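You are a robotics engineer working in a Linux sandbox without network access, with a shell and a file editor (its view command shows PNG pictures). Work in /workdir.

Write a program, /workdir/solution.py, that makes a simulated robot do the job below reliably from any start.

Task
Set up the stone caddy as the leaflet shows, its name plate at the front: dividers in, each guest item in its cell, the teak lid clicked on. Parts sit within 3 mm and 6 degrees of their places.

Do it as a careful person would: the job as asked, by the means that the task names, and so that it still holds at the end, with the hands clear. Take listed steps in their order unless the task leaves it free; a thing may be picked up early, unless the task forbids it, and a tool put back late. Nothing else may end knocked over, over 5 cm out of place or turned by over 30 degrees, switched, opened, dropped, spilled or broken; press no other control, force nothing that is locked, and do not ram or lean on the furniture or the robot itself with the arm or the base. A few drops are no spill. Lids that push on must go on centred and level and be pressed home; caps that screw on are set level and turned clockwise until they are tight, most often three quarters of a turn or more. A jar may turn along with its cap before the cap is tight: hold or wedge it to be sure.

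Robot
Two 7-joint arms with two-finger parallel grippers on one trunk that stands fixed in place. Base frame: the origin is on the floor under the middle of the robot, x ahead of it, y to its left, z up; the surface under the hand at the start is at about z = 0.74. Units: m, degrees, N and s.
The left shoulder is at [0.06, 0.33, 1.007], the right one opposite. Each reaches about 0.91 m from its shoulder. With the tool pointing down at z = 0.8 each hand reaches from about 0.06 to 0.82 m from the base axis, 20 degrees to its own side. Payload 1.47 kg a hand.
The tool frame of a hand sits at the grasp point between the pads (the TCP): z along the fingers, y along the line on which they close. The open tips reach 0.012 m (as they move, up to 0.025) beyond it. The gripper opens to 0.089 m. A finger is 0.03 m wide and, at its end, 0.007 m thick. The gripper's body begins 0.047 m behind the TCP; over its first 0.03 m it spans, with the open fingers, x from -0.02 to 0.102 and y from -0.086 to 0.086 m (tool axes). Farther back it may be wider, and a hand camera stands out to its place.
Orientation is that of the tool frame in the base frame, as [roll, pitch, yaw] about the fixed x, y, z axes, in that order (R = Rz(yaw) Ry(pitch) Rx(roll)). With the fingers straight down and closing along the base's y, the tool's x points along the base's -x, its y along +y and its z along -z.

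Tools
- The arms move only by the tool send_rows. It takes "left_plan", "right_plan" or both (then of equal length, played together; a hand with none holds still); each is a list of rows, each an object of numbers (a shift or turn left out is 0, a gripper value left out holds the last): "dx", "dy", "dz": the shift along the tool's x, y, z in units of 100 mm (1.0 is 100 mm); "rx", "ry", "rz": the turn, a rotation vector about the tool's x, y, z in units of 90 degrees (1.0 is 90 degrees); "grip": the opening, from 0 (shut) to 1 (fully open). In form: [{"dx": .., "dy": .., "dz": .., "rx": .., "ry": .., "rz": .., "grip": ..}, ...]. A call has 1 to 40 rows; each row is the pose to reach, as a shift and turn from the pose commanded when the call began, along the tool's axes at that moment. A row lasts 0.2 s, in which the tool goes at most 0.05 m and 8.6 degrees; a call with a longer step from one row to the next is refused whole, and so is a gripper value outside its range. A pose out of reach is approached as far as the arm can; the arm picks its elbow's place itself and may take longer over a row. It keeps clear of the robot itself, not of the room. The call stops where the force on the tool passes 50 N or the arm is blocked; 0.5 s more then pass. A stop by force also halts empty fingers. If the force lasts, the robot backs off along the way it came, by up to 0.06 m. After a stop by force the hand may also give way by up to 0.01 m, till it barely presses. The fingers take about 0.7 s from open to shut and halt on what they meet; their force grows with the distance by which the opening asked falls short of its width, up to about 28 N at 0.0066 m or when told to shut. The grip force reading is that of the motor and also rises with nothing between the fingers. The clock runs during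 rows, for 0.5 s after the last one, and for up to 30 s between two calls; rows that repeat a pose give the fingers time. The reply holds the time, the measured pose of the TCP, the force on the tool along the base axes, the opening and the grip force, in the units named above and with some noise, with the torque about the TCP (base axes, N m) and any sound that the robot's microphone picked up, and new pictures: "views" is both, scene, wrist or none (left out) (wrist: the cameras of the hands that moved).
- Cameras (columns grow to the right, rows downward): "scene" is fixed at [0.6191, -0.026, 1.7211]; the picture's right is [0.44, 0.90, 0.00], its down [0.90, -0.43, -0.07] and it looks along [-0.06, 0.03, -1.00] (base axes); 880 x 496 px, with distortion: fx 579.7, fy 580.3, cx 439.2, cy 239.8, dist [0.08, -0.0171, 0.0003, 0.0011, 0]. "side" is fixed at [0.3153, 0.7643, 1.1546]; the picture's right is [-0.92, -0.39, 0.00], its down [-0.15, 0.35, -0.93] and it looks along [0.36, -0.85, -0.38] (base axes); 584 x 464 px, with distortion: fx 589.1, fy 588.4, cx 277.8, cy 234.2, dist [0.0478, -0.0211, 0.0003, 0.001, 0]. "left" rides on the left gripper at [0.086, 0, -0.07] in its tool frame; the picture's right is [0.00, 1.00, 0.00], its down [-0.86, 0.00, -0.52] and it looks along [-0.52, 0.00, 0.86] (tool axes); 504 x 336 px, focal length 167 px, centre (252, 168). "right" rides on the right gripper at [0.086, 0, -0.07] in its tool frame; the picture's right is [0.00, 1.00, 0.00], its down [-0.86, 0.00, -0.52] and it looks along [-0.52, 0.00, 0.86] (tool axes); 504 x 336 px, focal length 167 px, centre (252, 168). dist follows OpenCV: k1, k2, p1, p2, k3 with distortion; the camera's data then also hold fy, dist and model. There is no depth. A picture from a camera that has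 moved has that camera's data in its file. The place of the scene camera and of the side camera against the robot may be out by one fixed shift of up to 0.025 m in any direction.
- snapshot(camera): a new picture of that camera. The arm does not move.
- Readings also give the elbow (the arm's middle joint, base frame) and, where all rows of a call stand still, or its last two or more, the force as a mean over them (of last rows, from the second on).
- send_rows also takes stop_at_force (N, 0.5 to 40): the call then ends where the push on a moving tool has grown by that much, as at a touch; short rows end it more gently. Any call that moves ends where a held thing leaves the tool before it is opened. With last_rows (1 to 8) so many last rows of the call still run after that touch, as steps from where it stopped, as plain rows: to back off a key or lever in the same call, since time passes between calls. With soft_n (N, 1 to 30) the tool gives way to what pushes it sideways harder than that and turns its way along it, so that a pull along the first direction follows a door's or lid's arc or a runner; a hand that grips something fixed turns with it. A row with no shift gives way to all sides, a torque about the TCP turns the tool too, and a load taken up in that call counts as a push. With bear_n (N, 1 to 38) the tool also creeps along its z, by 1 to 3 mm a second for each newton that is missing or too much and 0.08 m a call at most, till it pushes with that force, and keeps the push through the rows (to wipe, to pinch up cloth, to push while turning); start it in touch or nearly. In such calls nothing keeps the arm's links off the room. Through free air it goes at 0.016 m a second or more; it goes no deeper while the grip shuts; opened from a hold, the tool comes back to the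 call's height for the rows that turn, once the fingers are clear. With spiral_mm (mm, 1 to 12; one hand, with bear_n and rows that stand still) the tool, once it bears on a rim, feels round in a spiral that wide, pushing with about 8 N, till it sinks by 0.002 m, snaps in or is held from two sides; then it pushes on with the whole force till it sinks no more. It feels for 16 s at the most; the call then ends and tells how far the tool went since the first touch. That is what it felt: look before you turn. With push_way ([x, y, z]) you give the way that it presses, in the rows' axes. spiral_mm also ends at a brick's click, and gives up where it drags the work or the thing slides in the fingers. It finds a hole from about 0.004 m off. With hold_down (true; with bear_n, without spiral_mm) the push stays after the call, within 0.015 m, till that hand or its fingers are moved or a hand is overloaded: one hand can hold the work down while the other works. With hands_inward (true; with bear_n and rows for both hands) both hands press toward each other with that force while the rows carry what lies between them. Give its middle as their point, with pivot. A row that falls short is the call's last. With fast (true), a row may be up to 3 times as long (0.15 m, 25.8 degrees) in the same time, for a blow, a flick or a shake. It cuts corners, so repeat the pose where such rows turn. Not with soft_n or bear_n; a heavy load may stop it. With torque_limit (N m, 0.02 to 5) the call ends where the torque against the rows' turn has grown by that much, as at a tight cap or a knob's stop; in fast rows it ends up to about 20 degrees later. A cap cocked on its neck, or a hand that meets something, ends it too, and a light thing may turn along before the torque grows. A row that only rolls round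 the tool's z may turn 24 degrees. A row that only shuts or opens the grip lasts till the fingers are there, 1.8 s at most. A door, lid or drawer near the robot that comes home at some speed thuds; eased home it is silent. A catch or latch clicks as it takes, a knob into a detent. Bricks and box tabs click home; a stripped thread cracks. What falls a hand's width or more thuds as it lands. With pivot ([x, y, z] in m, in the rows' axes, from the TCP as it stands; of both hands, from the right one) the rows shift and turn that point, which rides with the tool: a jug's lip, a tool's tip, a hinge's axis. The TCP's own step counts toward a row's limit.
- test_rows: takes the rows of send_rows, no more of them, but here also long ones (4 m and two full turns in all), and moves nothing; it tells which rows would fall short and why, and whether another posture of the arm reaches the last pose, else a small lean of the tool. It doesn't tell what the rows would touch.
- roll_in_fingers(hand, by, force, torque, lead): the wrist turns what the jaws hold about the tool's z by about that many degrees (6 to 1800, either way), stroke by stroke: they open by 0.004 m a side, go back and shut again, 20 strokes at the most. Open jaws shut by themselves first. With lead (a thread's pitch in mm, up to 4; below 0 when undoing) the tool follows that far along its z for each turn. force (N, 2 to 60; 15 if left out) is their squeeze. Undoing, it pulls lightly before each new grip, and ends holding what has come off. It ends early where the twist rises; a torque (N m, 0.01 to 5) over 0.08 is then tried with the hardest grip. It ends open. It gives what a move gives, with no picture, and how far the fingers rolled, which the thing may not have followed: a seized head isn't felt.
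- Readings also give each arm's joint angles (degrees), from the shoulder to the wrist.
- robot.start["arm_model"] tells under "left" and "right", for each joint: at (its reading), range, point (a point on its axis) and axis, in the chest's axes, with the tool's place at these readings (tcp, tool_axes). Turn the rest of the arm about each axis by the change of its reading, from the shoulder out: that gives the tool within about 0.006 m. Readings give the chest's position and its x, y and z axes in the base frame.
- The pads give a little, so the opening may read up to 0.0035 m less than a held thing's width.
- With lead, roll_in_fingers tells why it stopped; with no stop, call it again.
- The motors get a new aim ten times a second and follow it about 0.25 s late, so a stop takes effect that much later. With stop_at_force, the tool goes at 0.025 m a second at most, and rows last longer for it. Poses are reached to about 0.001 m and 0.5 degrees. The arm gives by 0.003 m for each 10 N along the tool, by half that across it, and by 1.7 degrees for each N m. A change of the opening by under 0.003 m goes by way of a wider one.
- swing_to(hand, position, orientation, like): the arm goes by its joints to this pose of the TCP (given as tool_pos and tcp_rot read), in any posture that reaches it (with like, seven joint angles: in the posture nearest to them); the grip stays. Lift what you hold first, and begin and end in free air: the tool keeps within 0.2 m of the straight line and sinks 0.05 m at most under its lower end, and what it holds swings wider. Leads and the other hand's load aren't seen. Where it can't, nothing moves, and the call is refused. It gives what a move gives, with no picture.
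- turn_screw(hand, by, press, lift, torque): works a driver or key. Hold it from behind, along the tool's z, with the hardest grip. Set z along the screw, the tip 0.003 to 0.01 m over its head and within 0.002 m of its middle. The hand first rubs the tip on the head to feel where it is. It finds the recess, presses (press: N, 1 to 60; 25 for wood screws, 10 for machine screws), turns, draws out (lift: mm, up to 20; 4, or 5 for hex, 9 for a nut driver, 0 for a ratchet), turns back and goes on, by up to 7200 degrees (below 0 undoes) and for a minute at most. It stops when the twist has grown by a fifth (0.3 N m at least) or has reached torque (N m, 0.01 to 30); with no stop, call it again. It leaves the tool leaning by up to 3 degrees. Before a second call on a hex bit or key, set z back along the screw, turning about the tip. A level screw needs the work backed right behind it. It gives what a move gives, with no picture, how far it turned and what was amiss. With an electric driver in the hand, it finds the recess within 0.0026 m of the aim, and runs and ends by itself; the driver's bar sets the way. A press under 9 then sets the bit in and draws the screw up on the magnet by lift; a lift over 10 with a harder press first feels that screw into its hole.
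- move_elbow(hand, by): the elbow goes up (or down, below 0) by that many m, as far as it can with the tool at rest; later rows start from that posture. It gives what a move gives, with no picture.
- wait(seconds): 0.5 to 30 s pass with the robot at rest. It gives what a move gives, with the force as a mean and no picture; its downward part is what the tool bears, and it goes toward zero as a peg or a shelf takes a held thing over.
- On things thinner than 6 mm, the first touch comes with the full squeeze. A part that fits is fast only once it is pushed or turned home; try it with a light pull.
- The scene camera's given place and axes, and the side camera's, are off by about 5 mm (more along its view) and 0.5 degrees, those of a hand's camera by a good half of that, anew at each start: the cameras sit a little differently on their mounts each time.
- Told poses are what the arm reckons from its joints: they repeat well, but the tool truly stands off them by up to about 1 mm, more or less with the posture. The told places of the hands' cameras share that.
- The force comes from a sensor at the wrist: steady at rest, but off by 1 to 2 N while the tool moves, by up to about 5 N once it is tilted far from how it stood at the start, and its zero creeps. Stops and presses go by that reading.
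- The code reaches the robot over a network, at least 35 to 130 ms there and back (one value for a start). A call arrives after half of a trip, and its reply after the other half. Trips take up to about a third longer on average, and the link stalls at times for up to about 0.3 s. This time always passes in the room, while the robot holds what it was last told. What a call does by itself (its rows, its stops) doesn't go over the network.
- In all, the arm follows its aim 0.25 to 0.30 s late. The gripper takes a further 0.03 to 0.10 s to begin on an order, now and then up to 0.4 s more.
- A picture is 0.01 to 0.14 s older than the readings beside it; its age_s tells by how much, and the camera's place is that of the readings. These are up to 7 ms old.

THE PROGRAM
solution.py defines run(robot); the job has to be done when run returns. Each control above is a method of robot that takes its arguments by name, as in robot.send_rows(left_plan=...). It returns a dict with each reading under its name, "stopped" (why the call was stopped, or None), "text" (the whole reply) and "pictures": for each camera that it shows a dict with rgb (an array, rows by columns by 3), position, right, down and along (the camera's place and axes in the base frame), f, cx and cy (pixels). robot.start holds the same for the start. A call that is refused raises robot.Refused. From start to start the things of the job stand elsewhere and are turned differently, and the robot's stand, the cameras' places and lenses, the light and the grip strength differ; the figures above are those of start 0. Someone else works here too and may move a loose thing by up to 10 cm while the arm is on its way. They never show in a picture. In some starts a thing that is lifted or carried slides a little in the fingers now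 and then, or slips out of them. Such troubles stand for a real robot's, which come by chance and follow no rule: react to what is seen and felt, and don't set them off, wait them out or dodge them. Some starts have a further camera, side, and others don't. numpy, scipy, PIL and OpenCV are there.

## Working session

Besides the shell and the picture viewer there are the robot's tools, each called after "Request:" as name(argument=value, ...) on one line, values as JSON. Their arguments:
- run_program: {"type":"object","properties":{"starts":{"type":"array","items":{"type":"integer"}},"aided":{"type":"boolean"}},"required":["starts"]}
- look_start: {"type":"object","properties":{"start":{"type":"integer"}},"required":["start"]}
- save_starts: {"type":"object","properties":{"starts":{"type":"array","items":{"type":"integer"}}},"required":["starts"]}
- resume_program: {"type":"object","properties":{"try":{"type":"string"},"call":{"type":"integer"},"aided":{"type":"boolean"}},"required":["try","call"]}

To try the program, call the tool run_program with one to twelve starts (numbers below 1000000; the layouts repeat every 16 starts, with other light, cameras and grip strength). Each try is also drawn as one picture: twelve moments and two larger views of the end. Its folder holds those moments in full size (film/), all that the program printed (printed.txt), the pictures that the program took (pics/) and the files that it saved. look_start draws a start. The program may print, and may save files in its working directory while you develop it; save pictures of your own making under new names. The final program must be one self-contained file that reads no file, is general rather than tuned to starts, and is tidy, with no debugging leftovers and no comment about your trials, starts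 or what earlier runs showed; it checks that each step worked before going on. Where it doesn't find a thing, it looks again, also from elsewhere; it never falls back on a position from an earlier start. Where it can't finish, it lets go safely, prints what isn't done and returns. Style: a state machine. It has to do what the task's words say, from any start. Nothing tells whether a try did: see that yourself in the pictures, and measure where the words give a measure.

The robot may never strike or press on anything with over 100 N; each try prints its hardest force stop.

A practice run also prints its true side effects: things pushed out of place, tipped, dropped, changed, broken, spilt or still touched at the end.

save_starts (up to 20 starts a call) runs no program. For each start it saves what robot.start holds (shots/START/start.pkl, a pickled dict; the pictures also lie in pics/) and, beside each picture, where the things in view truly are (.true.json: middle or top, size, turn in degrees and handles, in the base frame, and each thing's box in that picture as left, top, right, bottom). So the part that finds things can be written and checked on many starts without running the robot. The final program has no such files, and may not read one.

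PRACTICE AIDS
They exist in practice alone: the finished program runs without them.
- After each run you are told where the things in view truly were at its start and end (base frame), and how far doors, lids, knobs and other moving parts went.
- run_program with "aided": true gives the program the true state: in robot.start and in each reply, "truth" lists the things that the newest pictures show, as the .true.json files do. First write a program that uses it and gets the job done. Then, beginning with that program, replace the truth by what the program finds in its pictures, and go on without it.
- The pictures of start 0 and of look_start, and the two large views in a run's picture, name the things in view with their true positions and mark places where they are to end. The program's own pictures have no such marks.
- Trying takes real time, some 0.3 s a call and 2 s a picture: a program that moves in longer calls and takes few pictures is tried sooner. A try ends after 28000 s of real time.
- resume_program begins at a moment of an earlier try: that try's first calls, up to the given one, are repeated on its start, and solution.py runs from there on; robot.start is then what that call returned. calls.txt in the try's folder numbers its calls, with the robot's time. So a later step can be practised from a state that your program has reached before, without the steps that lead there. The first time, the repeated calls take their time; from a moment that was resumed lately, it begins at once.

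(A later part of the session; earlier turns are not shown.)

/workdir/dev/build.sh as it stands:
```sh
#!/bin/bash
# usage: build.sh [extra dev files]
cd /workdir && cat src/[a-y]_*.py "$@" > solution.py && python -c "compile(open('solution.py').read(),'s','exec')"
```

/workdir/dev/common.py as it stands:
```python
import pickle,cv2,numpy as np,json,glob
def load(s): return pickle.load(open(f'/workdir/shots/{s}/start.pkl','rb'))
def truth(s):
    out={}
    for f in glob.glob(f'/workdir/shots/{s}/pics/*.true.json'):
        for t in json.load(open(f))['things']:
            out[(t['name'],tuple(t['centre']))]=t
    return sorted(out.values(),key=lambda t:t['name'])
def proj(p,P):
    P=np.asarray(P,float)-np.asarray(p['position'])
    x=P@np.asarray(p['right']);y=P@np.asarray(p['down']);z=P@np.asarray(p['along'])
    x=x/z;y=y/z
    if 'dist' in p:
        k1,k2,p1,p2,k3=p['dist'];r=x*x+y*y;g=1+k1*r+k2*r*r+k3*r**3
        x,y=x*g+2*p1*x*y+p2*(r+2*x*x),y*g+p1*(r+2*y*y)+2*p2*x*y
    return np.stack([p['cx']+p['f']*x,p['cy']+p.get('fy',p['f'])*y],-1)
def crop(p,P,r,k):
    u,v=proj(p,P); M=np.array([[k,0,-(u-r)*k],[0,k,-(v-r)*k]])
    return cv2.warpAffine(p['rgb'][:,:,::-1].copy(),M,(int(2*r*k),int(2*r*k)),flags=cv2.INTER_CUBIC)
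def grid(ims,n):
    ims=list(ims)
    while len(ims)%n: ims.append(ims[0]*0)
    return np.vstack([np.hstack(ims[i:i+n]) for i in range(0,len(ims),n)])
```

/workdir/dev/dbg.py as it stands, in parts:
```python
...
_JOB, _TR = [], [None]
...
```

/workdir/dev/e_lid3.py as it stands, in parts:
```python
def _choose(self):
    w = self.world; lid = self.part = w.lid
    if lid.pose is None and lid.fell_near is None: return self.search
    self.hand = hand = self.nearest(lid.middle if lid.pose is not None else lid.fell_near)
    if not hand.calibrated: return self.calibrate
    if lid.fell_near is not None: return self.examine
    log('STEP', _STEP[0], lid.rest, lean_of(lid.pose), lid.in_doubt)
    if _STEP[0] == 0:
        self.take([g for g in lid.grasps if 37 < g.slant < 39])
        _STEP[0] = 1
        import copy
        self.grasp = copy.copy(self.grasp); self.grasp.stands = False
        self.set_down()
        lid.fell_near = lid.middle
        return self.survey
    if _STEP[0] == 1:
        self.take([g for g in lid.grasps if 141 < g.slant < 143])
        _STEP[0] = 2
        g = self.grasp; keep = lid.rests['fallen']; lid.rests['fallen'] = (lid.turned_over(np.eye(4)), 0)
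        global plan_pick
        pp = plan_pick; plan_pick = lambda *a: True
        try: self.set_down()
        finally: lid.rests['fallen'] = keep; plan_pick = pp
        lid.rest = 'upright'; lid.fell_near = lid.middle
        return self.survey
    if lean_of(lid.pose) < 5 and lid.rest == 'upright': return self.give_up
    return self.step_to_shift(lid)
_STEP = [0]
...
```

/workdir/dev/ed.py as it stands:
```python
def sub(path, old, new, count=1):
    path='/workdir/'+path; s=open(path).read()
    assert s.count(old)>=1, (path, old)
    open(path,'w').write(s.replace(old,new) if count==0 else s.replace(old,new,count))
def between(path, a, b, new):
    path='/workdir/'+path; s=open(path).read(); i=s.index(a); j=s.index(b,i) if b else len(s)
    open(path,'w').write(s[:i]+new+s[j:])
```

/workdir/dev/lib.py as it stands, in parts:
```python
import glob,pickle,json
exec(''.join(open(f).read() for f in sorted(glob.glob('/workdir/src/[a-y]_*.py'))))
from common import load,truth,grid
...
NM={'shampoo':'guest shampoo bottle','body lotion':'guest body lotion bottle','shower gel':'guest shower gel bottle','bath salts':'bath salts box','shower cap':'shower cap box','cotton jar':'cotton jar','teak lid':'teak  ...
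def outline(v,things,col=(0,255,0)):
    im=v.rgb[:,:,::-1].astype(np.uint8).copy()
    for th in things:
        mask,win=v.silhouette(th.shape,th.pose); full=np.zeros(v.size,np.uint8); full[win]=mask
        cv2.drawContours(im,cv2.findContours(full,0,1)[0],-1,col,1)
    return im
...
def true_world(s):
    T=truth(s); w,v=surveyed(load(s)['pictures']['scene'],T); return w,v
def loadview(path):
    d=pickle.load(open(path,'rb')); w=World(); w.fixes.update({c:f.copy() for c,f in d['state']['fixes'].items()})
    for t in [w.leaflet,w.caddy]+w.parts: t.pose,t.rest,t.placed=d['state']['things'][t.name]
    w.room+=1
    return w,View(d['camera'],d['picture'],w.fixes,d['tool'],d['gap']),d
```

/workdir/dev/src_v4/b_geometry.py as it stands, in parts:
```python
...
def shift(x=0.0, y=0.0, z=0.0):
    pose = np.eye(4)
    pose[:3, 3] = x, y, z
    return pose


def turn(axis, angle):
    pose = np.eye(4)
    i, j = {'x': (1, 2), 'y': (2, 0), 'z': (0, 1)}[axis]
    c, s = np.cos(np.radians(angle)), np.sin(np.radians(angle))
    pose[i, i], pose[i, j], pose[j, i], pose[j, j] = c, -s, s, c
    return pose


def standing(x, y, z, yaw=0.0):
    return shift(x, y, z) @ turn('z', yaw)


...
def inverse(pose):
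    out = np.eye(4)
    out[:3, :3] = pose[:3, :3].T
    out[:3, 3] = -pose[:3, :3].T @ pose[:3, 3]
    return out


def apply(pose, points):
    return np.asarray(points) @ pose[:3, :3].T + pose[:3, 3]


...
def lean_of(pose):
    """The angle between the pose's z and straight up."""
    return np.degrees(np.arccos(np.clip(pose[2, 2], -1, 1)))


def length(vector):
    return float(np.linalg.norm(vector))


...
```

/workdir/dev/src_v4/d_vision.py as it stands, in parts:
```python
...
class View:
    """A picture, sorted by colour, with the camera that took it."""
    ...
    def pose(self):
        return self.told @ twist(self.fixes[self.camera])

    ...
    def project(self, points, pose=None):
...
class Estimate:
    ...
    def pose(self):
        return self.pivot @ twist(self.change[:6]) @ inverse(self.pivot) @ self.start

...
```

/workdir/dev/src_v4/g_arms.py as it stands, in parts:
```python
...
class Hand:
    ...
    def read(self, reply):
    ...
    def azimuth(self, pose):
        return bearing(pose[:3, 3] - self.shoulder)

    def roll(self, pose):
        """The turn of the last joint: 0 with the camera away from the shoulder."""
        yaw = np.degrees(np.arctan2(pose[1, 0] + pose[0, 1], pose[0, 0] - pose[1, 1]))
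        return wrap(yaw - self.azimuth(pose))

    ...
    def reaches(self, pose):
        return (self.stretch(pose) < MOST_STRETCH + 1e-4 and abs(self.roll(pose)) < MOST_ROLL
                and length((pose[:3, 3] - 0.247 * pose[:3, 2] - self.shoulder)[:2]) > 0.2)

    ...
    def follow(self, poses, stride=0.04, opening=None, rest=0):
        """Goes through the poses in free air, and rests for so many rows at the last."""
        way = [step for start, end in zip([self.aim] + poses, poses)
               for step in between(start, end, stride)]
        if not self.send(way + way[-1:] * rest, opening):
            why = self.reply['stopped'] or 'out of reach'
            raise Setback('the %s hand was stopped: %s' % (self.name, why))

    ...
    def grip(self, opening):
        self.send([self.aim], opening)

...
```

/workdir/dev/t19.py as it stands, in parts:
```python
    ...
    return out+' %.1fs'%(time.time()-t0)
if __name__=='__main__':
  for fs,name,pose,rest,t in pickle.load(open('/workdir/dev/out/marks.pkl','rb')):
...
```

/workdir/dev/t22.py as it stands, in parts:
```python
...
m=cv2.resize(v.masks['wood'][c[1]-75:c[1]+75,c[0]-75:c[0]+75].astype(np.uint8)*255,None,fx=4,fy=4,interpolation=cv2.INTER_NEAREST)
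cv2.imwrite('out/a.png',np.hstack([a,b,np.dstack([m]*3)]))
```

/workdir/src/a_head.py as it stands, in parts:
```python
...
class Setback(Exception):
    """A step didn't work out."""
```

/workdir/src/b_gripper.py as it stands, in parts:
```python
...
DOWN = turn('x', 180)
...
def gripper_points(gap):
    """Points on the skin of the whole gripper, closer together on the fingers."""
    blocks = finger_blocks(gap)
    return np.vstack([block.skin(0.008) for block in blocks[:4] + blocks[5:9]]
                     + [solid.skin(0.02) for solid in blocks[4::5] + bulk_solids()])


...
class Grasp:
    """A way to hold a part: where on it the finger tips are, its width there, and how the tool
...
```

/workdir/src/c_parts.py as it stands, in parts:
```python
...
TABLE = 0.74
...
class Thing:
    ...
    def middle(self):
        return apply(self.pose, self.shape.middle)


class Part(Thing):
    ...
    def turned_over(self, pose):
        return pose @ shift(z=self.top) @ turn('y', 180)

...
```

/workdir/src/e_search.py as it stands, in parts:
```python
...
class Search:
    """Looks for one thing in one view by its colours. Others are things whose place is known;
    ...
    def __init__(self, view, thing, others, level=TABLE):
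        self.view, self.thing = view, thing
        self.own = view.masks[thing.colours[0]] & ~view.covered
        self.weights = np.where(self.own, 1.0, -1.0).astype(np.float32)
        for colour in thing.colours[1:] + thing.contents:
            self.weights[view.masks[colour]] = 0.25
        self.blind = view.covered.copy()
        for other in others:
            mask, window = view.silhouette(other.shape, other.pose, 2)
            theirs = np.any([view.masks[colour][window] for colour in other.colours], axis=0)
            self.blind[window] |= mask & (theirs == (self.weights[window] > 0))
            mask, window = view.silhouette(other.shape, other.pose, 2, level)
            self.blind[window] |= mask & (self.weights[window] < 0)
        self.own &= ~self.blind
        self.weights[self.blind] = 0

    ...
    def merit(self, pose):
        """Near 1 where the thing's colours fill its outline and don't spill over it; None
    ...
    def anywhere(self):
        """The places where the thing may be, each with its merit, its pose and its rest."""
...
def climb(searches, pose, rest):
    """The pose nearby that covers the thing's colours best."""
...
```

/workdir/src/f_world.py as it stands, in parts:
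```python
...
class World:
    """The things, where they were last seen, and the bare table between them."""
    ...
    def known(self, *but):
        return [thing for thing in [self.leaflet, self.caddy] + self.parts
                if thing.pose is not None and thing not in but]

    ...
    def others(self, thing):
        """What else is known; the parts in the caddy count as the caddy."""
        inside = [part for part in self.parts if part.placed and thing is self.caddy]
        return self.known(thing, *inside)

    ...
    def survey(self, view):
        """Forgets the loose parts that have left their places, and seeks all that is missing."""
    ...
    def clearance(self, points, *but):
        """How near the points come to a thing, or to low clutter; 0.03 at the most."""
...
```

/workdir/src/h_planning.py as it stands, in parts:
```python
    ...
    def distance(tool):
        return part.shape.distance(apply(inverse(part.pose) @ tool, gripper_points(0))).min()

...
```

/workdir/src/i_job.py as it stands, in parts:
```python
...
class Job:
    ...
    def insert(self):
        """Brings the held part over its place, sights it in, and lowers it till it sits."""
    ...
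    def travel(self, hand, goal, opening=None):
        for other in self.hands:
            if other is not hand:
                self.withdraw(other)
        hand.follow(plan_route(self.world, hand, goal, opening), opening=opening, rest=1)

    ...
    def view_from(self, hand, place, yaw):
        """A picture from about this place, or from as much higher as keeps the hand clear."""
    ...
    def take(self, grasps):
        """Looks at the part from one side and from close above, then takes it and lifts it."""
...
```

```bash
cd /workdir/dev; cat > t23.py <<'E'
from lib import *
import sys,os
def log(*a): pass
import lib; lib.log=log
def true_poses(s):
    T=json.load(open(f'/workdir/shots/{s}/pics/000_scene.true.json'))['things']
    w=World(); v=View('scene',load(s)['pictures']['scene'],w.fixes); used=[]
    for th in [w.caddy]+w.parts:
        ts=[t for t in T if t['name']==NM[th.name] and t not in used]
        if ts:
            t=ts[0]; used.append(t)
            th.pose=standing(*t['centre'][:2],TABLE,t['yaw'])@th.rests[th.rest][0]
    return w,v
if __name__=='__main__':
  res=collections.defaultdict(list)
  for s in list(range(16))+list(range(100,140)):
    w,v=true_poses(s)
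    # shift
    d=[]
    for th in w.parts[3:8]:
        if th.pose is not None:
            f=[x for x in Search(v,th,[]).anywhere() if x[2]=='upright' and length((x[1]-th.pose)[:3,3])<0.04]
            if f: d.append((th.pose-max(f,key=lambda x:x[0])[1])[:3,3])
    v.fixes['scene'][:3]=v.told[:3,:3].T@np.median(d,0)
    for th in w.known():
        th.pose=climb([Search(v,th,[])],th.pose,th.rest)
    for th in w.known():
        m=Search(v,th,w.others(th)).merit(th.pose)
        c=v.project(th.middle[None])[0]; k=1.5 if th is w.caddy or th.is_divider else 3
        im=cv2.warpAffine(outline(v,[]),np.array([[k,0,75-c[0]*k],[0,k,75-c[1]*k]]),(150,150),flags=cv2.INTER_CUBIC)
        cv2.putText(im,'%d %.2f'%(s,m or 0),(2,12),0,0.45,(0,255,255),1)
        res[th.name.replace('first ','').replace('second ','')].append((m or 0,s,im))
  rows=[]
  for n,r in res.items():
    r.sort(key=lambda x:x[0]); print(n,len(r),' '.join('%.2f'%x[0] for x in r[:14]),'median %.2f'%np.median([x[0] for x in r]))
    rows.append(np.hstack([x[2] for x in r[:12]]))
  cv2.imwrite('out/a.png',np.vstack(rows))
E
time python t23.py
```

```text
caddy 56 0.68 0.69 0.73 0.88 0.93 0.93 0.93 0.94 0.94 0.96 0.96 0.96 0.97 0.97 median 0.98
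long divider 56 0.00 0.17 0.37 0.37 0.46 0.48 0.55 0.55 0.59 0.60 0.60 0.61 0.62 0.64 median 0.74
short divider 112 0.00 0.04 0.27 0.59 0.60 0.65 0.67 0.70 0.74 0.75 0.77 0.78 0.78 0.79 median 0.86
shampoo 56 0.44 0.79 0.79 0.79 0.80 0.82 0.82 0.83 0.83 0.83 0.83 0.84 0.84 0.85 median 0.91
body lotion 56 0.18 0.19 0.84 0.86 0.88 0.95 0.95 0.95 0.95 0.96 0.96 0.96 0.96 0.97 median 0.98
shower gel 56 0.52 0.59 0.65 0.66 0.67 0.69 0.69 0.71 0.72 0.74 0.74 0.74 0.75 0.75 median 0.83
bath salts 56 0.44 0.50 0.54 0.70 0.88 0.90 0.90 0.90 0.90 0.90 0.92 0.92 0.93 0.93 median 0.96
shower cap 56 0.03 0.65 0.76 0.80 0.81 0.83 0.86 0.87 0.87 0.87 0.87 0.87 0.88 0.89 median 0.93
cotton jar 56 0.03 0.06 0.11 0.12 0.28 0.42 0.88 0.90 0.90 0.91 0.93 0.93 0.93 0.93 median 0.95
teak lid 56 0.69 0.73 0.76 0.78 0.80 0.81 0.81 0.82 0.84 0.85 0.85 0.85 0.85 0.86 median 0.88
real	1m43.952s
user	1m43.787s
sys	0m0.559s
```

View /workdir/dev/out/a.png

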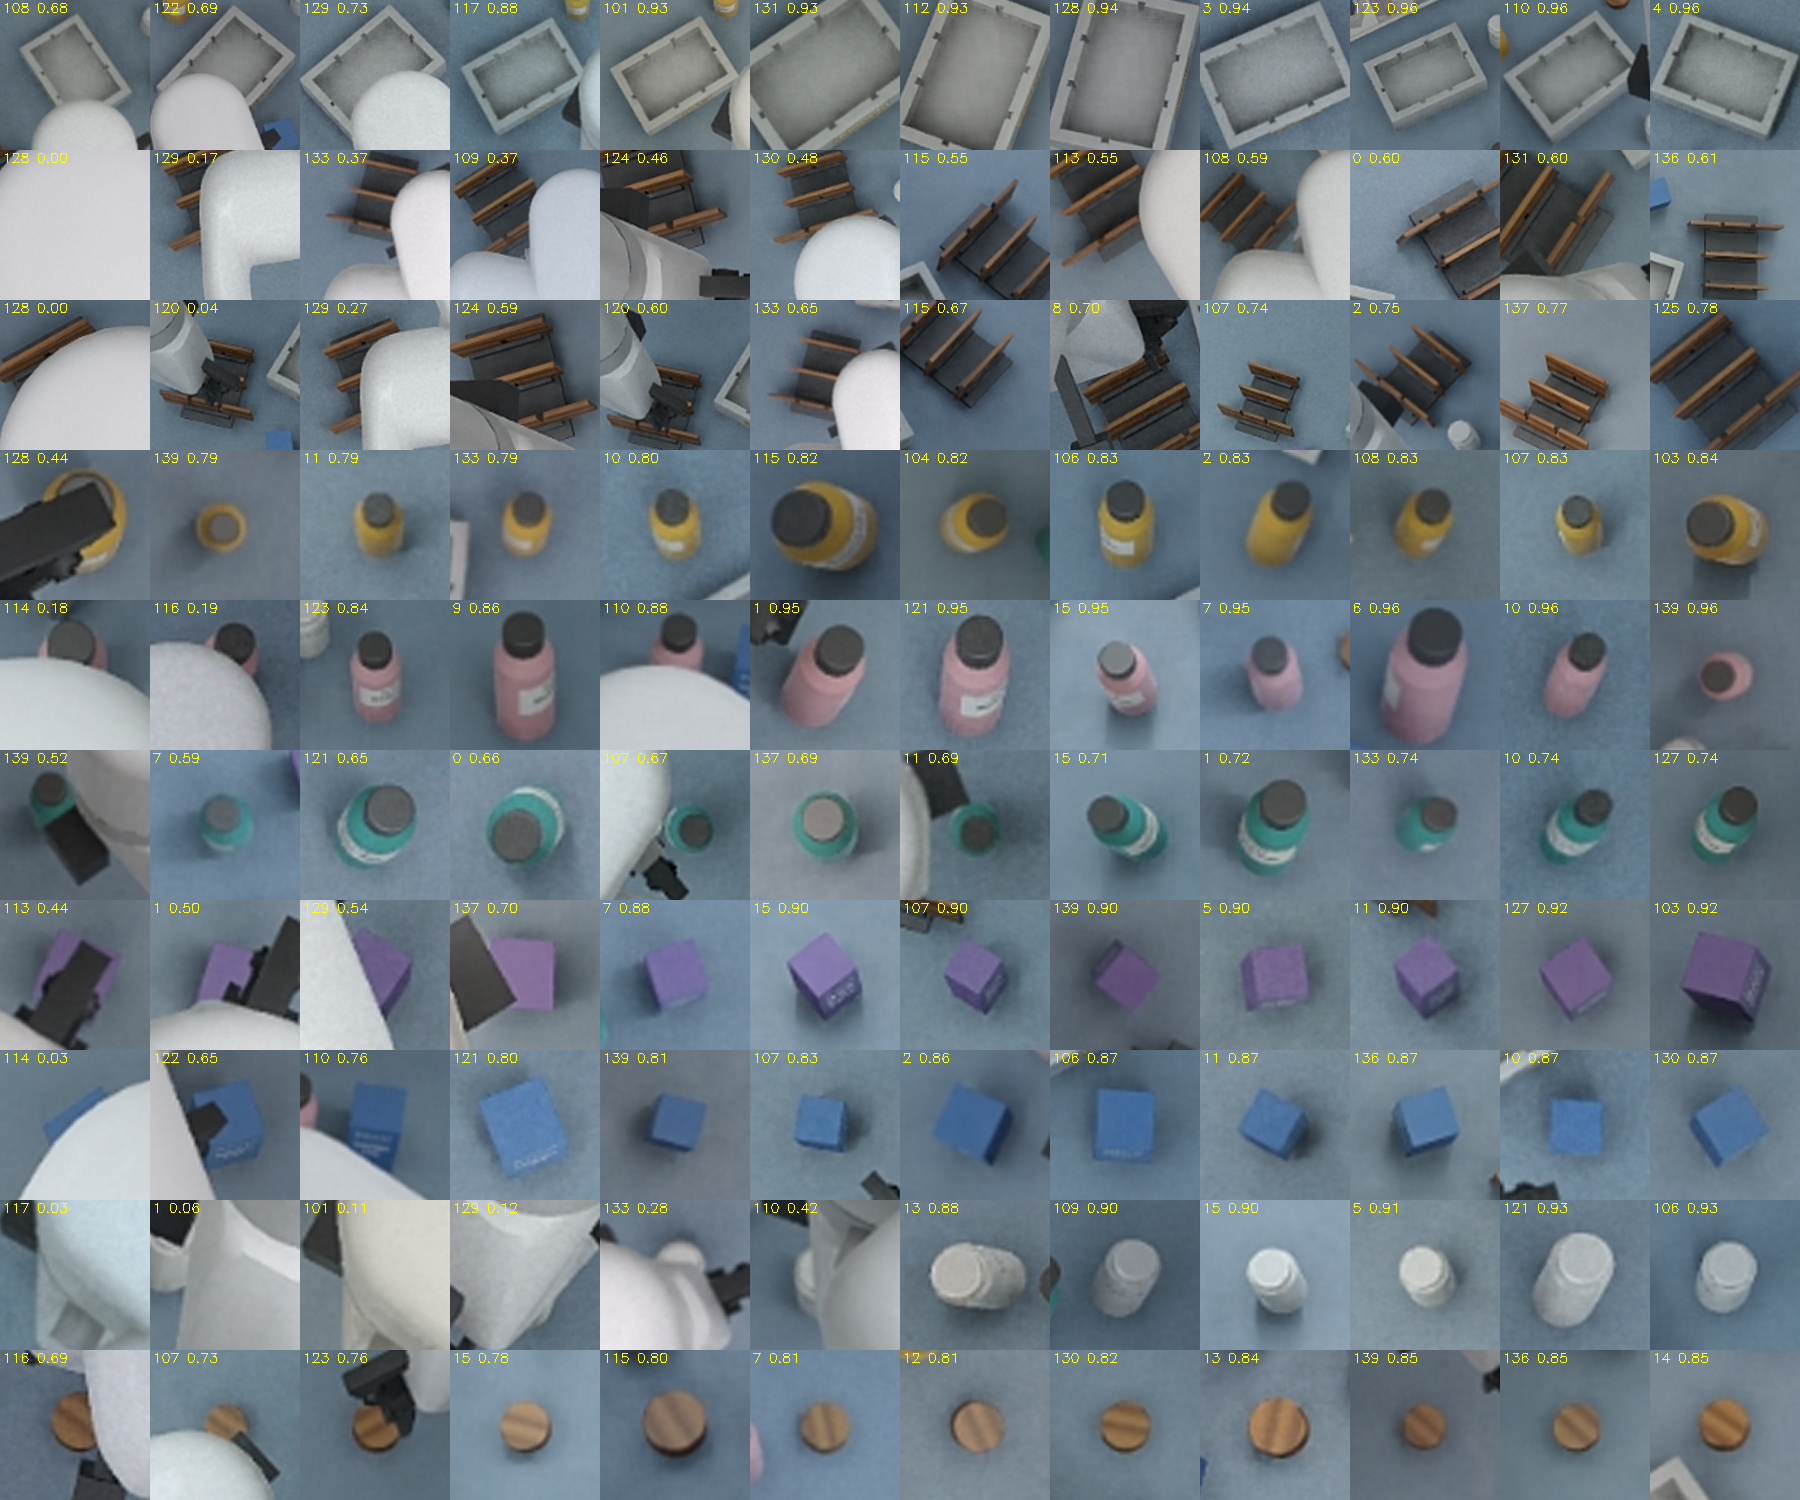

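```bash
cd /workdir; python - <<'E'
import sys; sys.path.insert(0,'dev')
from ed import *
sub('src/e_search.py','''        self.weights = np.where(self.own, 1.0, -1.0).astype(np.float32)
''','''        self.weights = np.where(view.faint.get(thing.colours[0], False), 0.25, -1.0)
        self.weights = np.where(self.own, 1.0, self.weights).astype(np.float32)
''')
E
cd dev; cp ../src/e_search.py /tmp/e_search_a.py; cat > t24.py <<'E'
from lib import *
import lib,os,sys
L=[]
lib.log=lambda *a: L.append(a)
def cases():
    for s in range(16):
        f=f'/workdir/runs/007_start{s}/scene.pkl'
        if os.path.exists(f): yield 'r%d'%s,pickle.load(open(f,'rb'))['pictures']['scene'],truth(s)
    for r in ('026_start16','026_start18','026_start22','026_start25','029_start22','029_start25','029_start18'):
        d=pickle.load(open(f'/workdir/runs/{r}/views/005.pkl','rb')); yield r[1:3]+'_'+r[9:],d['picture'],truth(int(r[9:])%16) if 0 else d['truth']
    for s in (115,136,107,137,125,139,121,100,102,103,104,105,106,111,112,118,119,126,127,132,134,135,138):
        yield 's%d'%s,load(s)['pictures']['scene'],truth(s)
rng=np.random.default_rng(0)
for name,pic,T in cases():
    w=World(); v=View('scene',pic,w.fixes); L.clear()
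    try: w.survey(v)
    except Setback as e: print(name,e); continue
    out=[]
    t=[t for t in T if t['name']=='stone caddy'][0]
    off=(np.array(t['centre'])-w.caddy.middle)[:2] if w.caddy.pose is not None else 0
    for th in w.parts:
        ts=[np.array(t['centre'][:2])-off for t in T if t['name']==NM[th.name]]
        good=[];bad=[]
        for a in L:
            if a[0]=='find' and a[2]==th.name and ts:
                ok=min(length(a[6][:2]/1000-c) for c in ts)<0.016 and a[3] in('upright','racked')
                (good if ok else bad).append((a[4]+0.5*a[5]+0.1*(a[3] in('upright','racked')),a[4]))
        g=max(good+[(0,0)]);b=max(bad+[(0,0)])
        out.append('%.2f/%.2f%s'%(g[1],g[0]-b[0],'!' if g[0]<=b[0] else ' '))
    print('%-6s'%name,' '.join(out),flush=True)
E
(python t24.py > /tmp/new.txt &) ; mkdir -p /tmp/old/src; sed 's#/workdir/src/#/tmp/old/src/#' lib.py > /tmp/old/lib.py; cp common.py t24.py /tmp/old/; cp ../src/* /tmp/old/src/; cp src_v4/e_search.py /tmp/e4.py; python - <<'E'
s=open('/tmp/old/src/e_search.py').read()
s=s.replace("view.faint.get(thing.colours[0], False), 0.25","False, 0.25")
open('/tmp/old/src/e_search.py','w').write(s)
E
cd /tmp/old; time python t24.py > /tmp/old.txt; sleep 10; cat /tmp/old.txt | cut -c1-120; echo; cat /tmp/new.txt | cut -c1-120
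```

```text
r0     0.71/0.34  0.84/1.39  0.81/0.12  0.96/1.53  0.98/1.57  0.65/1.13  0.94/0.55  0.98/0.55  0.99/0.72  0.88/0.57 
r1     0.84/0.22  0.88/0.55  0.91/0.52  0.95/0.85  0.96/0.77  0.71/1.27  0.94/0.66  0.93/0.58  0.95/0.44  0.89/0.40 
r5     0.65/0.20  0.83/1.42  0.84/0.26  0.99/0.73  0.97/0.49  0.66/1.23  0.88/0.46  0.98/0.48  0.89/0.66  0.86/0.28 
r8     0.82/0.30  0.91/1.42  0.85/1.36  0.92/0.83  0.97/0.54  0.91/0.77  0.97/0.45  0.88/0.63  0.95/0.36  0.89/0.37 
r9     0.78/0.27  0.90/0.46  0.86/0.34  0.90/0.50  0.96/0.47  0.81/0.55  0.97/0.62  0.93/0.61  0.96/0.29  0.89/0.34 
r15    0.60/0.27  0.79/1.38  0.81/0.37  0.95/0.78  0.96/1.54  0.69/1.21  0.90/0.58  0.91/0.49  0.88/0.40  0.79/0.42 
26_16  0.87/0.43  0.90/1.43  0.89/1.36  0.92/1.50  1.00/1.54  0.88/0.71  0.98/0.60  0.97/0.63  0.98/0.62  0.95/0.64 
26_18  0.83/0.23  0.92/1.47  0.90/1.45  0.98/0.66  0.97/1.52  0.89/0.56  0.92/0.41  0.90/0.53  0.95/0.59  0.86/0.14 
26_22  0.58/0.16  0.91/1.49  0.89/1.39  0.94/1.44  0.97/0.73  0.65/1.13  0.93/0.65  0.93/0.66  0.93/0.48  0.86/0.39 
26_25  0.85/0.32  0.91/0.48  0.86/0.44  0.96/0.76  0.98/0.68  0.71/1.24  0.94/0.59  0.92/0.53  0.97/0.46  0.92/0.61 
29_22  0.58/0.16  0.91/1.49  0.89/1.39  0.94/1.44  0.97/0.73  0.65/1.13  0.93/0.65  0.93/0.66  0.93/0.48  0.86/0.43 
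29_25  0.85/0.31  0.91/0.48  0.86/0.44  0.96/0.77  0.98/0.69  0.71/1.24  0.94/0.58  0.92/0.53  0.97/0.46  0.92/0.61 
29_18  0.83/0.24  0.92/1.47  0.90/1.45  0.98/0.66  0.98/1.53  0.89/0.56  0.92/0.41  0.90/0.52  0.95/0.59  0.86/0.13 
s115   0.57/0.05  0.79/0.33  0.74/0.25  0.81/1.39  1.00/0.92  0.76/1.31  0.98/0.57  0.97/0.55  0.96/0.48  0.80/0.31 
s136   0.60/0.16  0.85/0.25  0.74/0.23  0.93/1.51  0.97/1.55  0.79/1.26  0.97/0.47  0.87/0.59  0.92/0.61  0.84/0.39 
s107   0.76/0.28  0.87/1.41  0.77/1.24  0.84/1.43  1.00/0.72  0.00/0.00! 0.90/0.53  0.83/0.50  0.95/0.55  0.72/-0.21!
s137   0.86/0.41  0.87/1.43  0.83/0.75  0.98/1.55  0.99/1.56  0.71/1.20  0.82/0.67  0.90/0.47  0.97/0.62  0.87/0.36 
s125   0.72/0.22  0.89/1.47  0.88/0.38  0.87/1.40  0.99/0.88  0.88/0.56  0.97/0.55  0.98/0.57  0.95/0.35  0.91/0.49 
s139   0.68/0.13  0.88/0.37  0.84/0.35  0.76/1.36  0.99/1.58  0.00/-0.73! 0.90/0.56  0.81/0.48  0.98/0.56  0.82/0.34 
s121   0.77/0.21  0.87/0.21  0.82/1.33  0.98/0.88  0.96/0.69  0.64/1.19  0.92/0.60  0.81/0.53  0.93/0.45  0.87/0.51 
s100   0.89/0.29  0.95/1.48  0.93/1.43  0.89/1.46  0.97/0.65  0.89/0.49  0.93/0.45  0.92/0.48  0.97/0.52  0.92/0.39 
s102   0.84/0.39  0.92/1.47  0.88/1.40  0.93/0.54  0.98/0.78  0.83/0.38  0.99/0.58  0.99/0.74  0.98/0.59  0.91/0.60 
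s103   0.81/0.25  0.93/1.52  0.86/1.46  0.85/1.43  0.96/0.75  0.75/1.27  0.93/0.58  0.97/0.48  0.95/0.42  0.87/0.31 
s104   0.72/0.01  0.93/1.47  0.76/1.30  0.82/1.36  1.00/0.70  0.83/0.71  0.99/0.44  0.93/0.45  0.98/0.42  0.96/0.45 
s105   0.88/0.26  0.93/0.47  0.88/0.32  0.99/0.72  0.97/0.58  0.78/1.33  0.96/0.66  0.92/0.56  0.98/0.36  0.92/0.68 
s106   0.73/0.24  0.90/0.59  0.83/0.51  0.82/0.64  0.97/0.69  0.84/0.67  0.96/0.55  0.94/0.60  0.95/0.34  0.87/0.37 
s111   0.89/0.34  0.87/1.41  0.89/0.36  0.98/0.59  0.97/0.87  0.84/0.34  0.95/0.57  0.96/0.41  0.93/0.20  0.88/0.36 
s112   0.85/0.35  0.93/1.48  0.92/1.47  0.97/0.84  0.99/1.48  0.84/1.38  0.98/0.54  0.93/0.48  0.99/0.72  0.95/0.76 
s118   0.66/0.14  0.84/0.71  0.91/0.53  0.95/0.49  0.98/0.39  0.86/0.33  0.95/0.55  0.97/0.72  0.95/0.32  0.90/0.54 
s119   0.92/1.41  0.94/0.96  0.84/0.85  0.99/0.62  0.98/0.53  0.89/0.61  0.96/0.56  0.90/0.35  0.95/0.32  0.91/0.24 
s126   0.86/0.22  0.93/0.47  0.91/0.39  1.00/0.62  0.97/0.66  0.88/0.57  0.97/0.35  0.96/0.42  0.94/0.74  0.90/0.26 
s127   0.85/0.21  0.91/1.45  0.90/0.55  0.94/1.50  0.99/1.57  0.75/1.26  0.96/0.49  0.96/0.49  0.94/0.65  0.89/0.40 
s132   0.90/0.29  0.92/1.47  0.93/1.47  0.91/1.48  0.98/0.72  0.92/0.56  0.98/0.65  0.89/0.57  0.98/0.50  0.91/0.44 
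s134   0.89/0.46  0.93/1.44  0.92/1.41  0.93/0.76  1.00/1.53  0.88/0.51  0.99/0.59  0.99/0.68  0.99/0.62  0.96/0.74 
s135   0.85/0.31  0.89/1.41  0.87/1.36  0.92/0.78  0.97/0.87  0.85/1.38  0.97/0.52  0.97/0.62  0.96/0.47  0.92/0.55 
s138   0.84/0.30  0.91/1.42  0.83/1.35  0.90/0.66  0.93/0.58  0.83/0.66  0.97/0.59  0.88/0.46  0.97/0.52  0.91/0.56 

r0     0.86/0.43  0.92/1.48  0.89/0.08  0.98/1.55  0.98/1.57  0.96/1.44  0.99/0.54  0.98/0.55  0.99/0.72  0.98/0.71 
r1     0.94/0.30  0.94/1.52  0.95/0.42  0.97/0.86  0.96/0.77  0.93/0.84  0.99/0.67  0.93/0.58  0.95/0.44  0.95/0.47 
r5     0.82/0.27  0.93/1.52  0.93/1.43  1.00/0.73  0.97/0.49  0.98/1.54  0.97/0.43  0.98/0.48  0.89/0.66  0.94/0.35 
r8     0.93/0.28  0.96/1.47  0.93/1.45  1.00/0.87  0.97/0.54  0.96/0.72  0.99/0.34  0.88/0.63  0.95/0.36  0.95/0.41 
r9     0.91/0.35  0.96/0.48  0.95/0.35  0.98/0.51  0.96/0.47  0.95/0.64  1.00/0.59  0.93/0.61  0.96/0.29  0.94/0.36 
r15    0.84/0.25  0.92/1.52  0.93/1.48  0.95/0.78  0.96/1.54  0.94/0.71  0.98/0.47  0.91/0.49  0.88/0.40  0.90/0.48 
26_16  0.94/0.49  0.96/1.48  0.95/1.42  0.99/1.56  1.00/1.54  0.99/0.72  1.00/0.58  0.97/0.63  0.98/0.62  0.97/0.65 
26_18  0.93/0.34  0.96/1.51  0.95/1.49  0.98/0.66  0.97/1.52  0.98/0.52  0.98/0.42  0.90/0.53  0.95/0.59  0.94/0.33 
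26_22  0.85/0.38  0.98/1.56  0.95/1.46  0.99/1.49  0.97/0.73  0.94/1.42  0.99/0.63  0.93/0.66  0.93/0.48  0.95/0.38 
26_25  0.94/0.30  0.97/0.41  0.93/0.37  1.00/0.79  0.98/0.68  0.95/1.49  0.99/0.58  0.92/0.53  0.97/0.46  0.97/0.59 
29_22  0.86/0.39  0.98/1.56  0.95/1.46  0.99/1.49  0.97/0.73  0.94/1.42  0.99/0.62  0.93/0.66  0.93/0.48  0.95/0.38 
29_25  0.94/0.29  0.97/0.41  0.93/0.37  1.00/0.79  0.98/0.69  0.95/1.48  0.99/0.57  0.92/0.53  0.97/0.46  0.97/0.61 
29_18  0.93/0.35  0.96/1.50  0.95/1.49  0.98/0.66  0.98/1.53  0.98/0.52  0.98/0.42  0.90/0.52  0.95/0.59  0.94/0.31 
s115   0.81/0.21  0.90/0.38  0.91/0.30  0.99/1.57  1.00/0.92  0.97/1.52  0.99/0.55  0.97/0.55  0.96/0.48  0.90/0.37 
s136   0.82/0.23  0.90/1.44  0.89/1.38  0.99/1.58  0.97/1.55  0.95/0.58  1.00/0.49  0.87/0.59  0.92/0.61  0.93/0.44 
s107   0.89/0.30  0.93/0.79  0.89/0.73  0.99/1.57  1.00/0.72  0.99/0.70  0.99/0.56  0.83/0.50  0.95/0.55  0.87/-0.09!
s137   0.89/0.44  0.95/0.85  0.91/0.74  0.99/1.56  0.99/1.56  0.95/1.47  0.87/0.51  0.90/0.47  0.97/0.62  0.95/0.40 
s125   0.90/0.32  0.96/1.55  0.96/0.59  0.98/1.48  0.99/0.88  0.98/0.59  0.92/0.46  0.98/0.57  0.95/0.35  0.95/0.54 
s139   0.85/0.18  0.93/0.34  0.91/0.33  0.95/1.55  0.99/1.58  0.99/0.60  0.97/0.59  0.81/0.48  0.98/0.56  0.92/0.35 
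s121   0.89/0.27  0.94/0.35  0.88/0.36  0.98/0.88  0.96/0.69  0.91/1.46  0.99/0.61  0.81/0.53  0.93/0.45  0.96/0.64 
s100   0.96/0.39  0.98/1.50  0.97/1.47  1.00/1.56  0.97/0.65  0.95/0.46  1.00/0.46  0.92/0.48  0.97/0.52  0.97/0.42 
s102   0.94/0.47  0.97/1.51  0.95/1.49  0.99/0.56  0.98/0.78  0.98/0.39  1.00/0.54  0.99/0.74  0.98/0.59  0.95/0.60 
s103   0.93/0.31  0.95/1.54  0.91/1.50  1.00/1.58  0.96/0.75  0.97/0.86  0.99/0.59  0.97/0.48  0.95/0.42  0.94/0.37 
s104   0.78/-0.00! 0.97/1.52  0.97/1.51  1.00/1.54  1.00/0.70  0.99/0.64  0.99/0.41  0.93/0.45  0.98/0.42  1.00/0.39 
s105   0.96/0.29  0.98/1.43  0.95/0.36  1.00/0.72  0.97/0.58  0.94/0.85  0.99/0.63  0.92/0.56  0.98/0.36  0.99/0.71 
s106   0.89/0.27  0.95/0.48  0.95/0.47  0.90/0.66  0.97/0.69  0.98/0.71  0.97/0.51  0.94/0.60  0.95/0.34  0.94/0.41 
s111   0.95/0.34  0.92/1.46  0.88/0.75  0.99/0.59  0.97/0.87  0.98/0.37  0.99/0.56  0.96/0.41  0.93/0.20  0.95/0.39 
s112   0.91/0.37  0.96/1.52  0.97/1.51  1.00/0.89  0.99/1.48  0.98/0.80  1.00/0.53  0.93/0.48  0.99/0.72  0.99/0.74 
s118   0.72/0.15  0.91/0.69  0.97/0.57  1.00/0.48  0.98/0.39  0.96/0.30  1.00/0.54  0.97/0.72  0.95/0.32  0.95/0.54 
s119   0.97/0.35  0.98/0.88  0.92/0.87  0.99/0.62  0.98/0.53  0.98/0.62  1.00/0.56  0.90/0.35  0.95/0.32  0.96/0.40 
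s126   0.93/0.25  0.97/0.44  0.94/0.31  1.00/0.62  0.97/0.66  0.97/0.54  1.00/0.33  0.96/0.42  0.94/0.74  0.97/0.28 
s127   0.92/1.47  0.95/1.49  0.95/0.38  1.00/1.55  0.99/1.57  0.95/0.74  0.99/0.48  0.96/0.49  0.94/0.65  0.94/0.32 
s132   0.94/1.47  0.97/1.52  0.97/1.51  1.00/0.95  0.98/0.72  0.99/0.53  1.00/0.62  0.89/0.57  0.98/0.50  0.94/0.45 
s134   0.95/0.48  0.97/1.48  0.97/1.46  1.00/0.78  1.00/1.53  0.98/0.50  1.00/0.56  0.99/0.68  0.99/0.62  0.99/0.76 
s135   0.95/0.32  0.92/1.44  0.94/1.43  0.99/0.81  0.97/0.87  0.98/0.88  1.00/0.52  0.97/0.62  0.96/0.47  0.97/0.57 
s138   0.94/0.33  0.96/0.82  0.93/0.89  0.99/0.68  0.93/0.58  0.98/0.68  0.99/0.59  0.88/0.46  0.97/0.52  0.97/0.57 
real	4m5.586s
user	4m1.231s
sys	0m0.745s
```

```bash
cd /workdir/dev; cat > t25.py <<'E'
from lib import *
ims=[]
for pic in (load(104)['pictures']['scene'],pickle.load(open('/workdir/runs/007_start0/scene.pkl','rb'))['pictures']['scene'],load(118)['pictures']['scene']):
    w=World(); v=View('scene',pic,w.fixes)
    import lib; lib.log=lambda *a: print(*[np.round(x,2) if isinstance(x,(float,np.ndarray)) else x for x in a[2:]]) if 'divider' in a[2] else None
    w.survey(v); print()
    c=v.project(w.parts[1].middle[None])[0]; k=3
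    ims.append(cv2.warpAffine(outline(v,w.parts[:3]),np.array([[k,0,250-c[0]*k],[0,k,250-c[1]*k]]),(500,500),flags=cv2.INTER_CUBIC))
cv2.imwrite('out/a.png',np.hstack(ims))
E
python t25.py
```

```text
long divider racked 0.78 0.67 [507.25  56.65 746.  ]
long divider racked 0.76 0.7 [512.   32.5 746. ]
long divider racked 0.68 0.57 [554.91  54.58 746.  ]
first short divider racked 0.97 0.89 [597.76  77.42 746.01]
first short divider racked 0.96 0.87 [552.12  67.63 746.  ]
first short divider racked 0.97 0.87 [552.12  67.61 746.  ]
second short divider racked 0.96 0.87 [552.12  67.63 746.  ]
second short divider racked 0.97 0.87 [552.12  67.61 746.  ]
second short divider racked 0.96 0.87 [552.12  67.63 746.  ]

long divider racked 0.86 0.95 [533.14 331.22 746.  ]
long divider racked 0.65 0.5 [625.55 340.97 746.  ]
long divider racked 0.65 0.5 [625.62 339.97 746.  ]
first short divider racked 0.92 0.92 [625.88 337.32 746.  ]
first short divider racked 0.89 0.88 [579.41 334.28 746.  ]
first short divider racked 0.89 0.88 [579.41 334.28 746.  ]
second short divider racked 0.89 0.88 [579.41 334.28 746.  ]
second short divider racked 0.89 0.88 [579.41 334.28 746.  ]
second short divider racked 0.81 0.88 [578.59 344.85 746.  ]

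long divider racked 0.72 0.51 [610.41 215.98 745.99]
long divider racked 0.72 0.51 [610.41 215.98 745.99]
long divider racked 0.62 0.4 [700.56 222.95 746.  ]
first short divider racked 0.91 0.84 [699.48 234.   746.  ]
first short divider racked 0.97 0.65 [655.21 230.97 745.99]
first short divider racked 0.97 0.65 [655.21 230.97 745.99]
first short divider fallen 0.51 0.15 [648.29 230.87 742.5 ]
first short divider fallen 0.55 0.38 [702.77 235.87 742.51]
second short divider racked 0.97 0.65 [655.21 230.97 745.99]
second short divider racked 0.97 0.65 [655.21 230.97 745.99]
second short divider racked 0.97 0.65 [655.21 230.97 745.99]
second short divider fallen 0.56 0.52 [657.1  231.04 742.5 ]
second short divider fallen 0.56 0.52 [657.1  231.04 742.5 ]
second short divider fallen 0.54 0.14 [649.55 232.97 742.5 ]
```

View /workdir/dev/out/a.png

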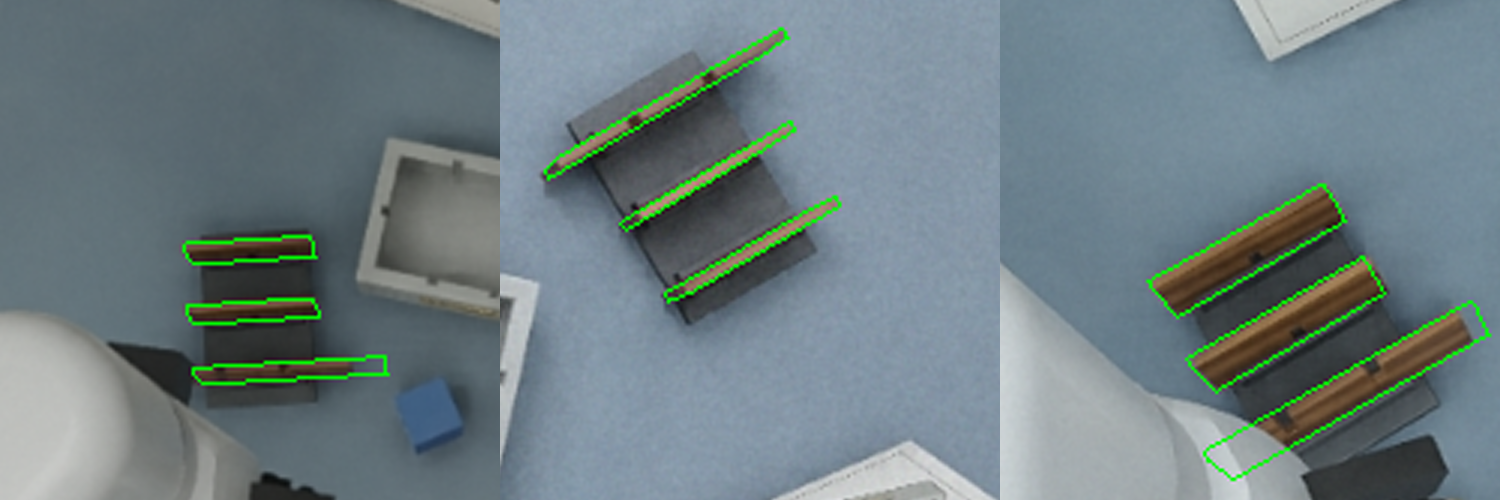

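```bash
cd /workdir; for r in runs/02[1-5]_*; do grep -h 'refine.*divider' $r/log.txt; done | awk '{for(i=1;i<=NF;i++){if($i=="share")s=$(i+1); if($i=="merit")m=$(i+1)} print s, m, $4}' | sort -n | head -12 | tr '\n' ';'; echo; cd dev; cat > t26.py <<'E'
from lib import *
w,v,d=loadview('/workdir/runs/029_start22/views/029.pkl')
cap=[t for t in w.parts if t.name=='shower cap'][0]
print(cap.pose[:3,3], [t['centre'] for t in d['truth'] if 'cap' in t['name']])
lid=w.lid; g=lid.grasps[7]
tool=d['tool'].copy(); print(np.round(tool,3))
for back in np.arange(0,0.045,0.005):
    t=tool@shift(z=back); pts=apply(t,gripper_points(0.06)); dd=cap.shape.distance(apply(inverse(cap.pose),pts)); i=dd.argmin()
    print(round(back,3),np.round(t[:3,3],3),round(dd[i]*1000,1),np.round(gripper_points(0.06)[i],3), 'table',round(pts[:,2].min()-TABLE,4))
cv2.imwrite('out/a.png',cv2.resize(outline(v,[lid,cap]),None,fx=1.5,fy=1.5))
E
python t26.py; ls ../runs/029_start22/film
```

```text
0.19 0.57 first;0.19 0.62 first;0.25 0.65 first;0.36 -0.13 long;0.38 -0.13 long;0.39 -0.17 long;0.41 -0.19 long;0.43 -0.18 second;0.48 -0.21 long;0.55 0.74 long;0.57 0.73 long;0.57 0.74 long;
[ 0.55628335 -0.11684176  0.74000083] [[0.557, -0.118, 0.769]]
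[[-0.003 -1.     0.     0.499]
 [-0.79   0.002  0.613 -0.055]
 [-0.613  0.001 -0.79   0.782]
 [ 0.     0.     0.     1.   ]]
0.0 [ 0.499 -0.055  0.782] 2.9 [ 0.02  -0.066 -0.035] table 0.0157
0.005 [ 0.499 -0.052  0.778] 2.2 [ 0.02  -0.066 -0.042] table 0.0118
0.01 [ 0.499 -0.049  0.774] 2.1 [ 0.02  -0.066 -0.048] table 0.0078
0.015 [ 0.499 -0.046  0.77 ] 2.7 [ 0.02  -0.066 -0.054] table 0.0038
0.02 [ 0.499 -0.043  0.766] 3.5 [ 0.02  -0.072 -0.06 ] table -0.0001
0.025 [ 0.499 -0.04   0.762] 2.4 [ 0.02  -0.072 -0.06 ] table -0.0041
0.03 [ 0.499 -0.037  0.758] 3.4 [ 0.026 -0.036 -0.075] table -0.008
0.035 [ 0.499 -0.034  0.754] 1.9 [ 0.026 -0.036 -0.075] table -0.012
0.04 [ 0.499 -0.031  0.75 ] 2.4 [ 0.02  -0.072 -0.075] table -0.0159
00_0s.png
01_11s.png
02_39s.png
03_48s.png
04_67s.png
05_84s.png
06_105s.png
07_113s.png
08_137s.png
09_138s.png
10_139s.png
11_139s.pnggrep: runs/022_start7/log.txt: No such file or directory
grep: runs/023_start7/log.txt: No such file or directory
```

```bash
cd /workdir; python - <<'E'
import sys; sys.path.insert(0,'dev')
from ed import *
between('dev/e_lid3.py',"        self.take([g for g in lid.grasps if 141","    if lean_of(lid.pose) < 5","""        t = [t for t in _TR[0] if 'lid' in t['name']]
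        self.take([Grasp((s * 0.005, 0, -0.002), 0.036, way=DOWN @ turn('y', s * 90)) for s in (1, -1)])
        _STEP[0] = 2
        hand.follow([shift(z=0.12) @ hand.aim])
        options = []
        for yaw in range(0, 360, 15):
            for spin in range(0, 360, 15):
                pose = standing(*hand.aim[:2, 3], TABLE + 0.0165, yaw) @ turn('x', 135) @ turn('z', spin) @ shift(z=-0.007)
                tool = shift(z=0.003) @ pose @ inverse(hand.hold)
                pts = apply(tool, gripper_points(0.05))
                if tool[2, 2] < -0.65 and abs(tool[2, 1]) < 0.1 and hand.reaches(tool):
                    tool = shift(z=max(0, TABLE + 0.002 - pts[:, 2].min())) @ tool
                    options.append((tool[2, 3] - w.clearance(apply(tool, gripper_points(0.05))) + abs(hand.roll(tool)) / 1e5, len(options), tool))
        tool = min(options)[2]
        self.travel(hand, shift(z=0.03) @ tool)
        hand.follow([tool], 0.01)
        hand.grip(0.05)
        hand.follow([hand.aim @ shift(z=-0.05)])
        raise Setback('dropped')
""")
sub('dev/e_lid3.py',"    if _STEP[0] == 0:\n","    if _STEP[0] == 0:\n        if lean_of(lid.pose) > 90: lid.pose = lid.turned_over(lid.pose)\n")
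sub('dev/e_lid3.py',"    if lean_of(lid.pose) < 5 and","    if _STEP[0] == 2:\n        _STEP[0] = 3\n        for yaw in (-50, 50): self.view_from(hand, lid.middle + (0, 0, 0.155), hand.azimuth(lid.pose) + yaw)\n    if lean_of(lid.pose) < 5 and")
E
dev/build.sh dev/dbg.py dev/e_lid3.py
```

```text
(no output)
```

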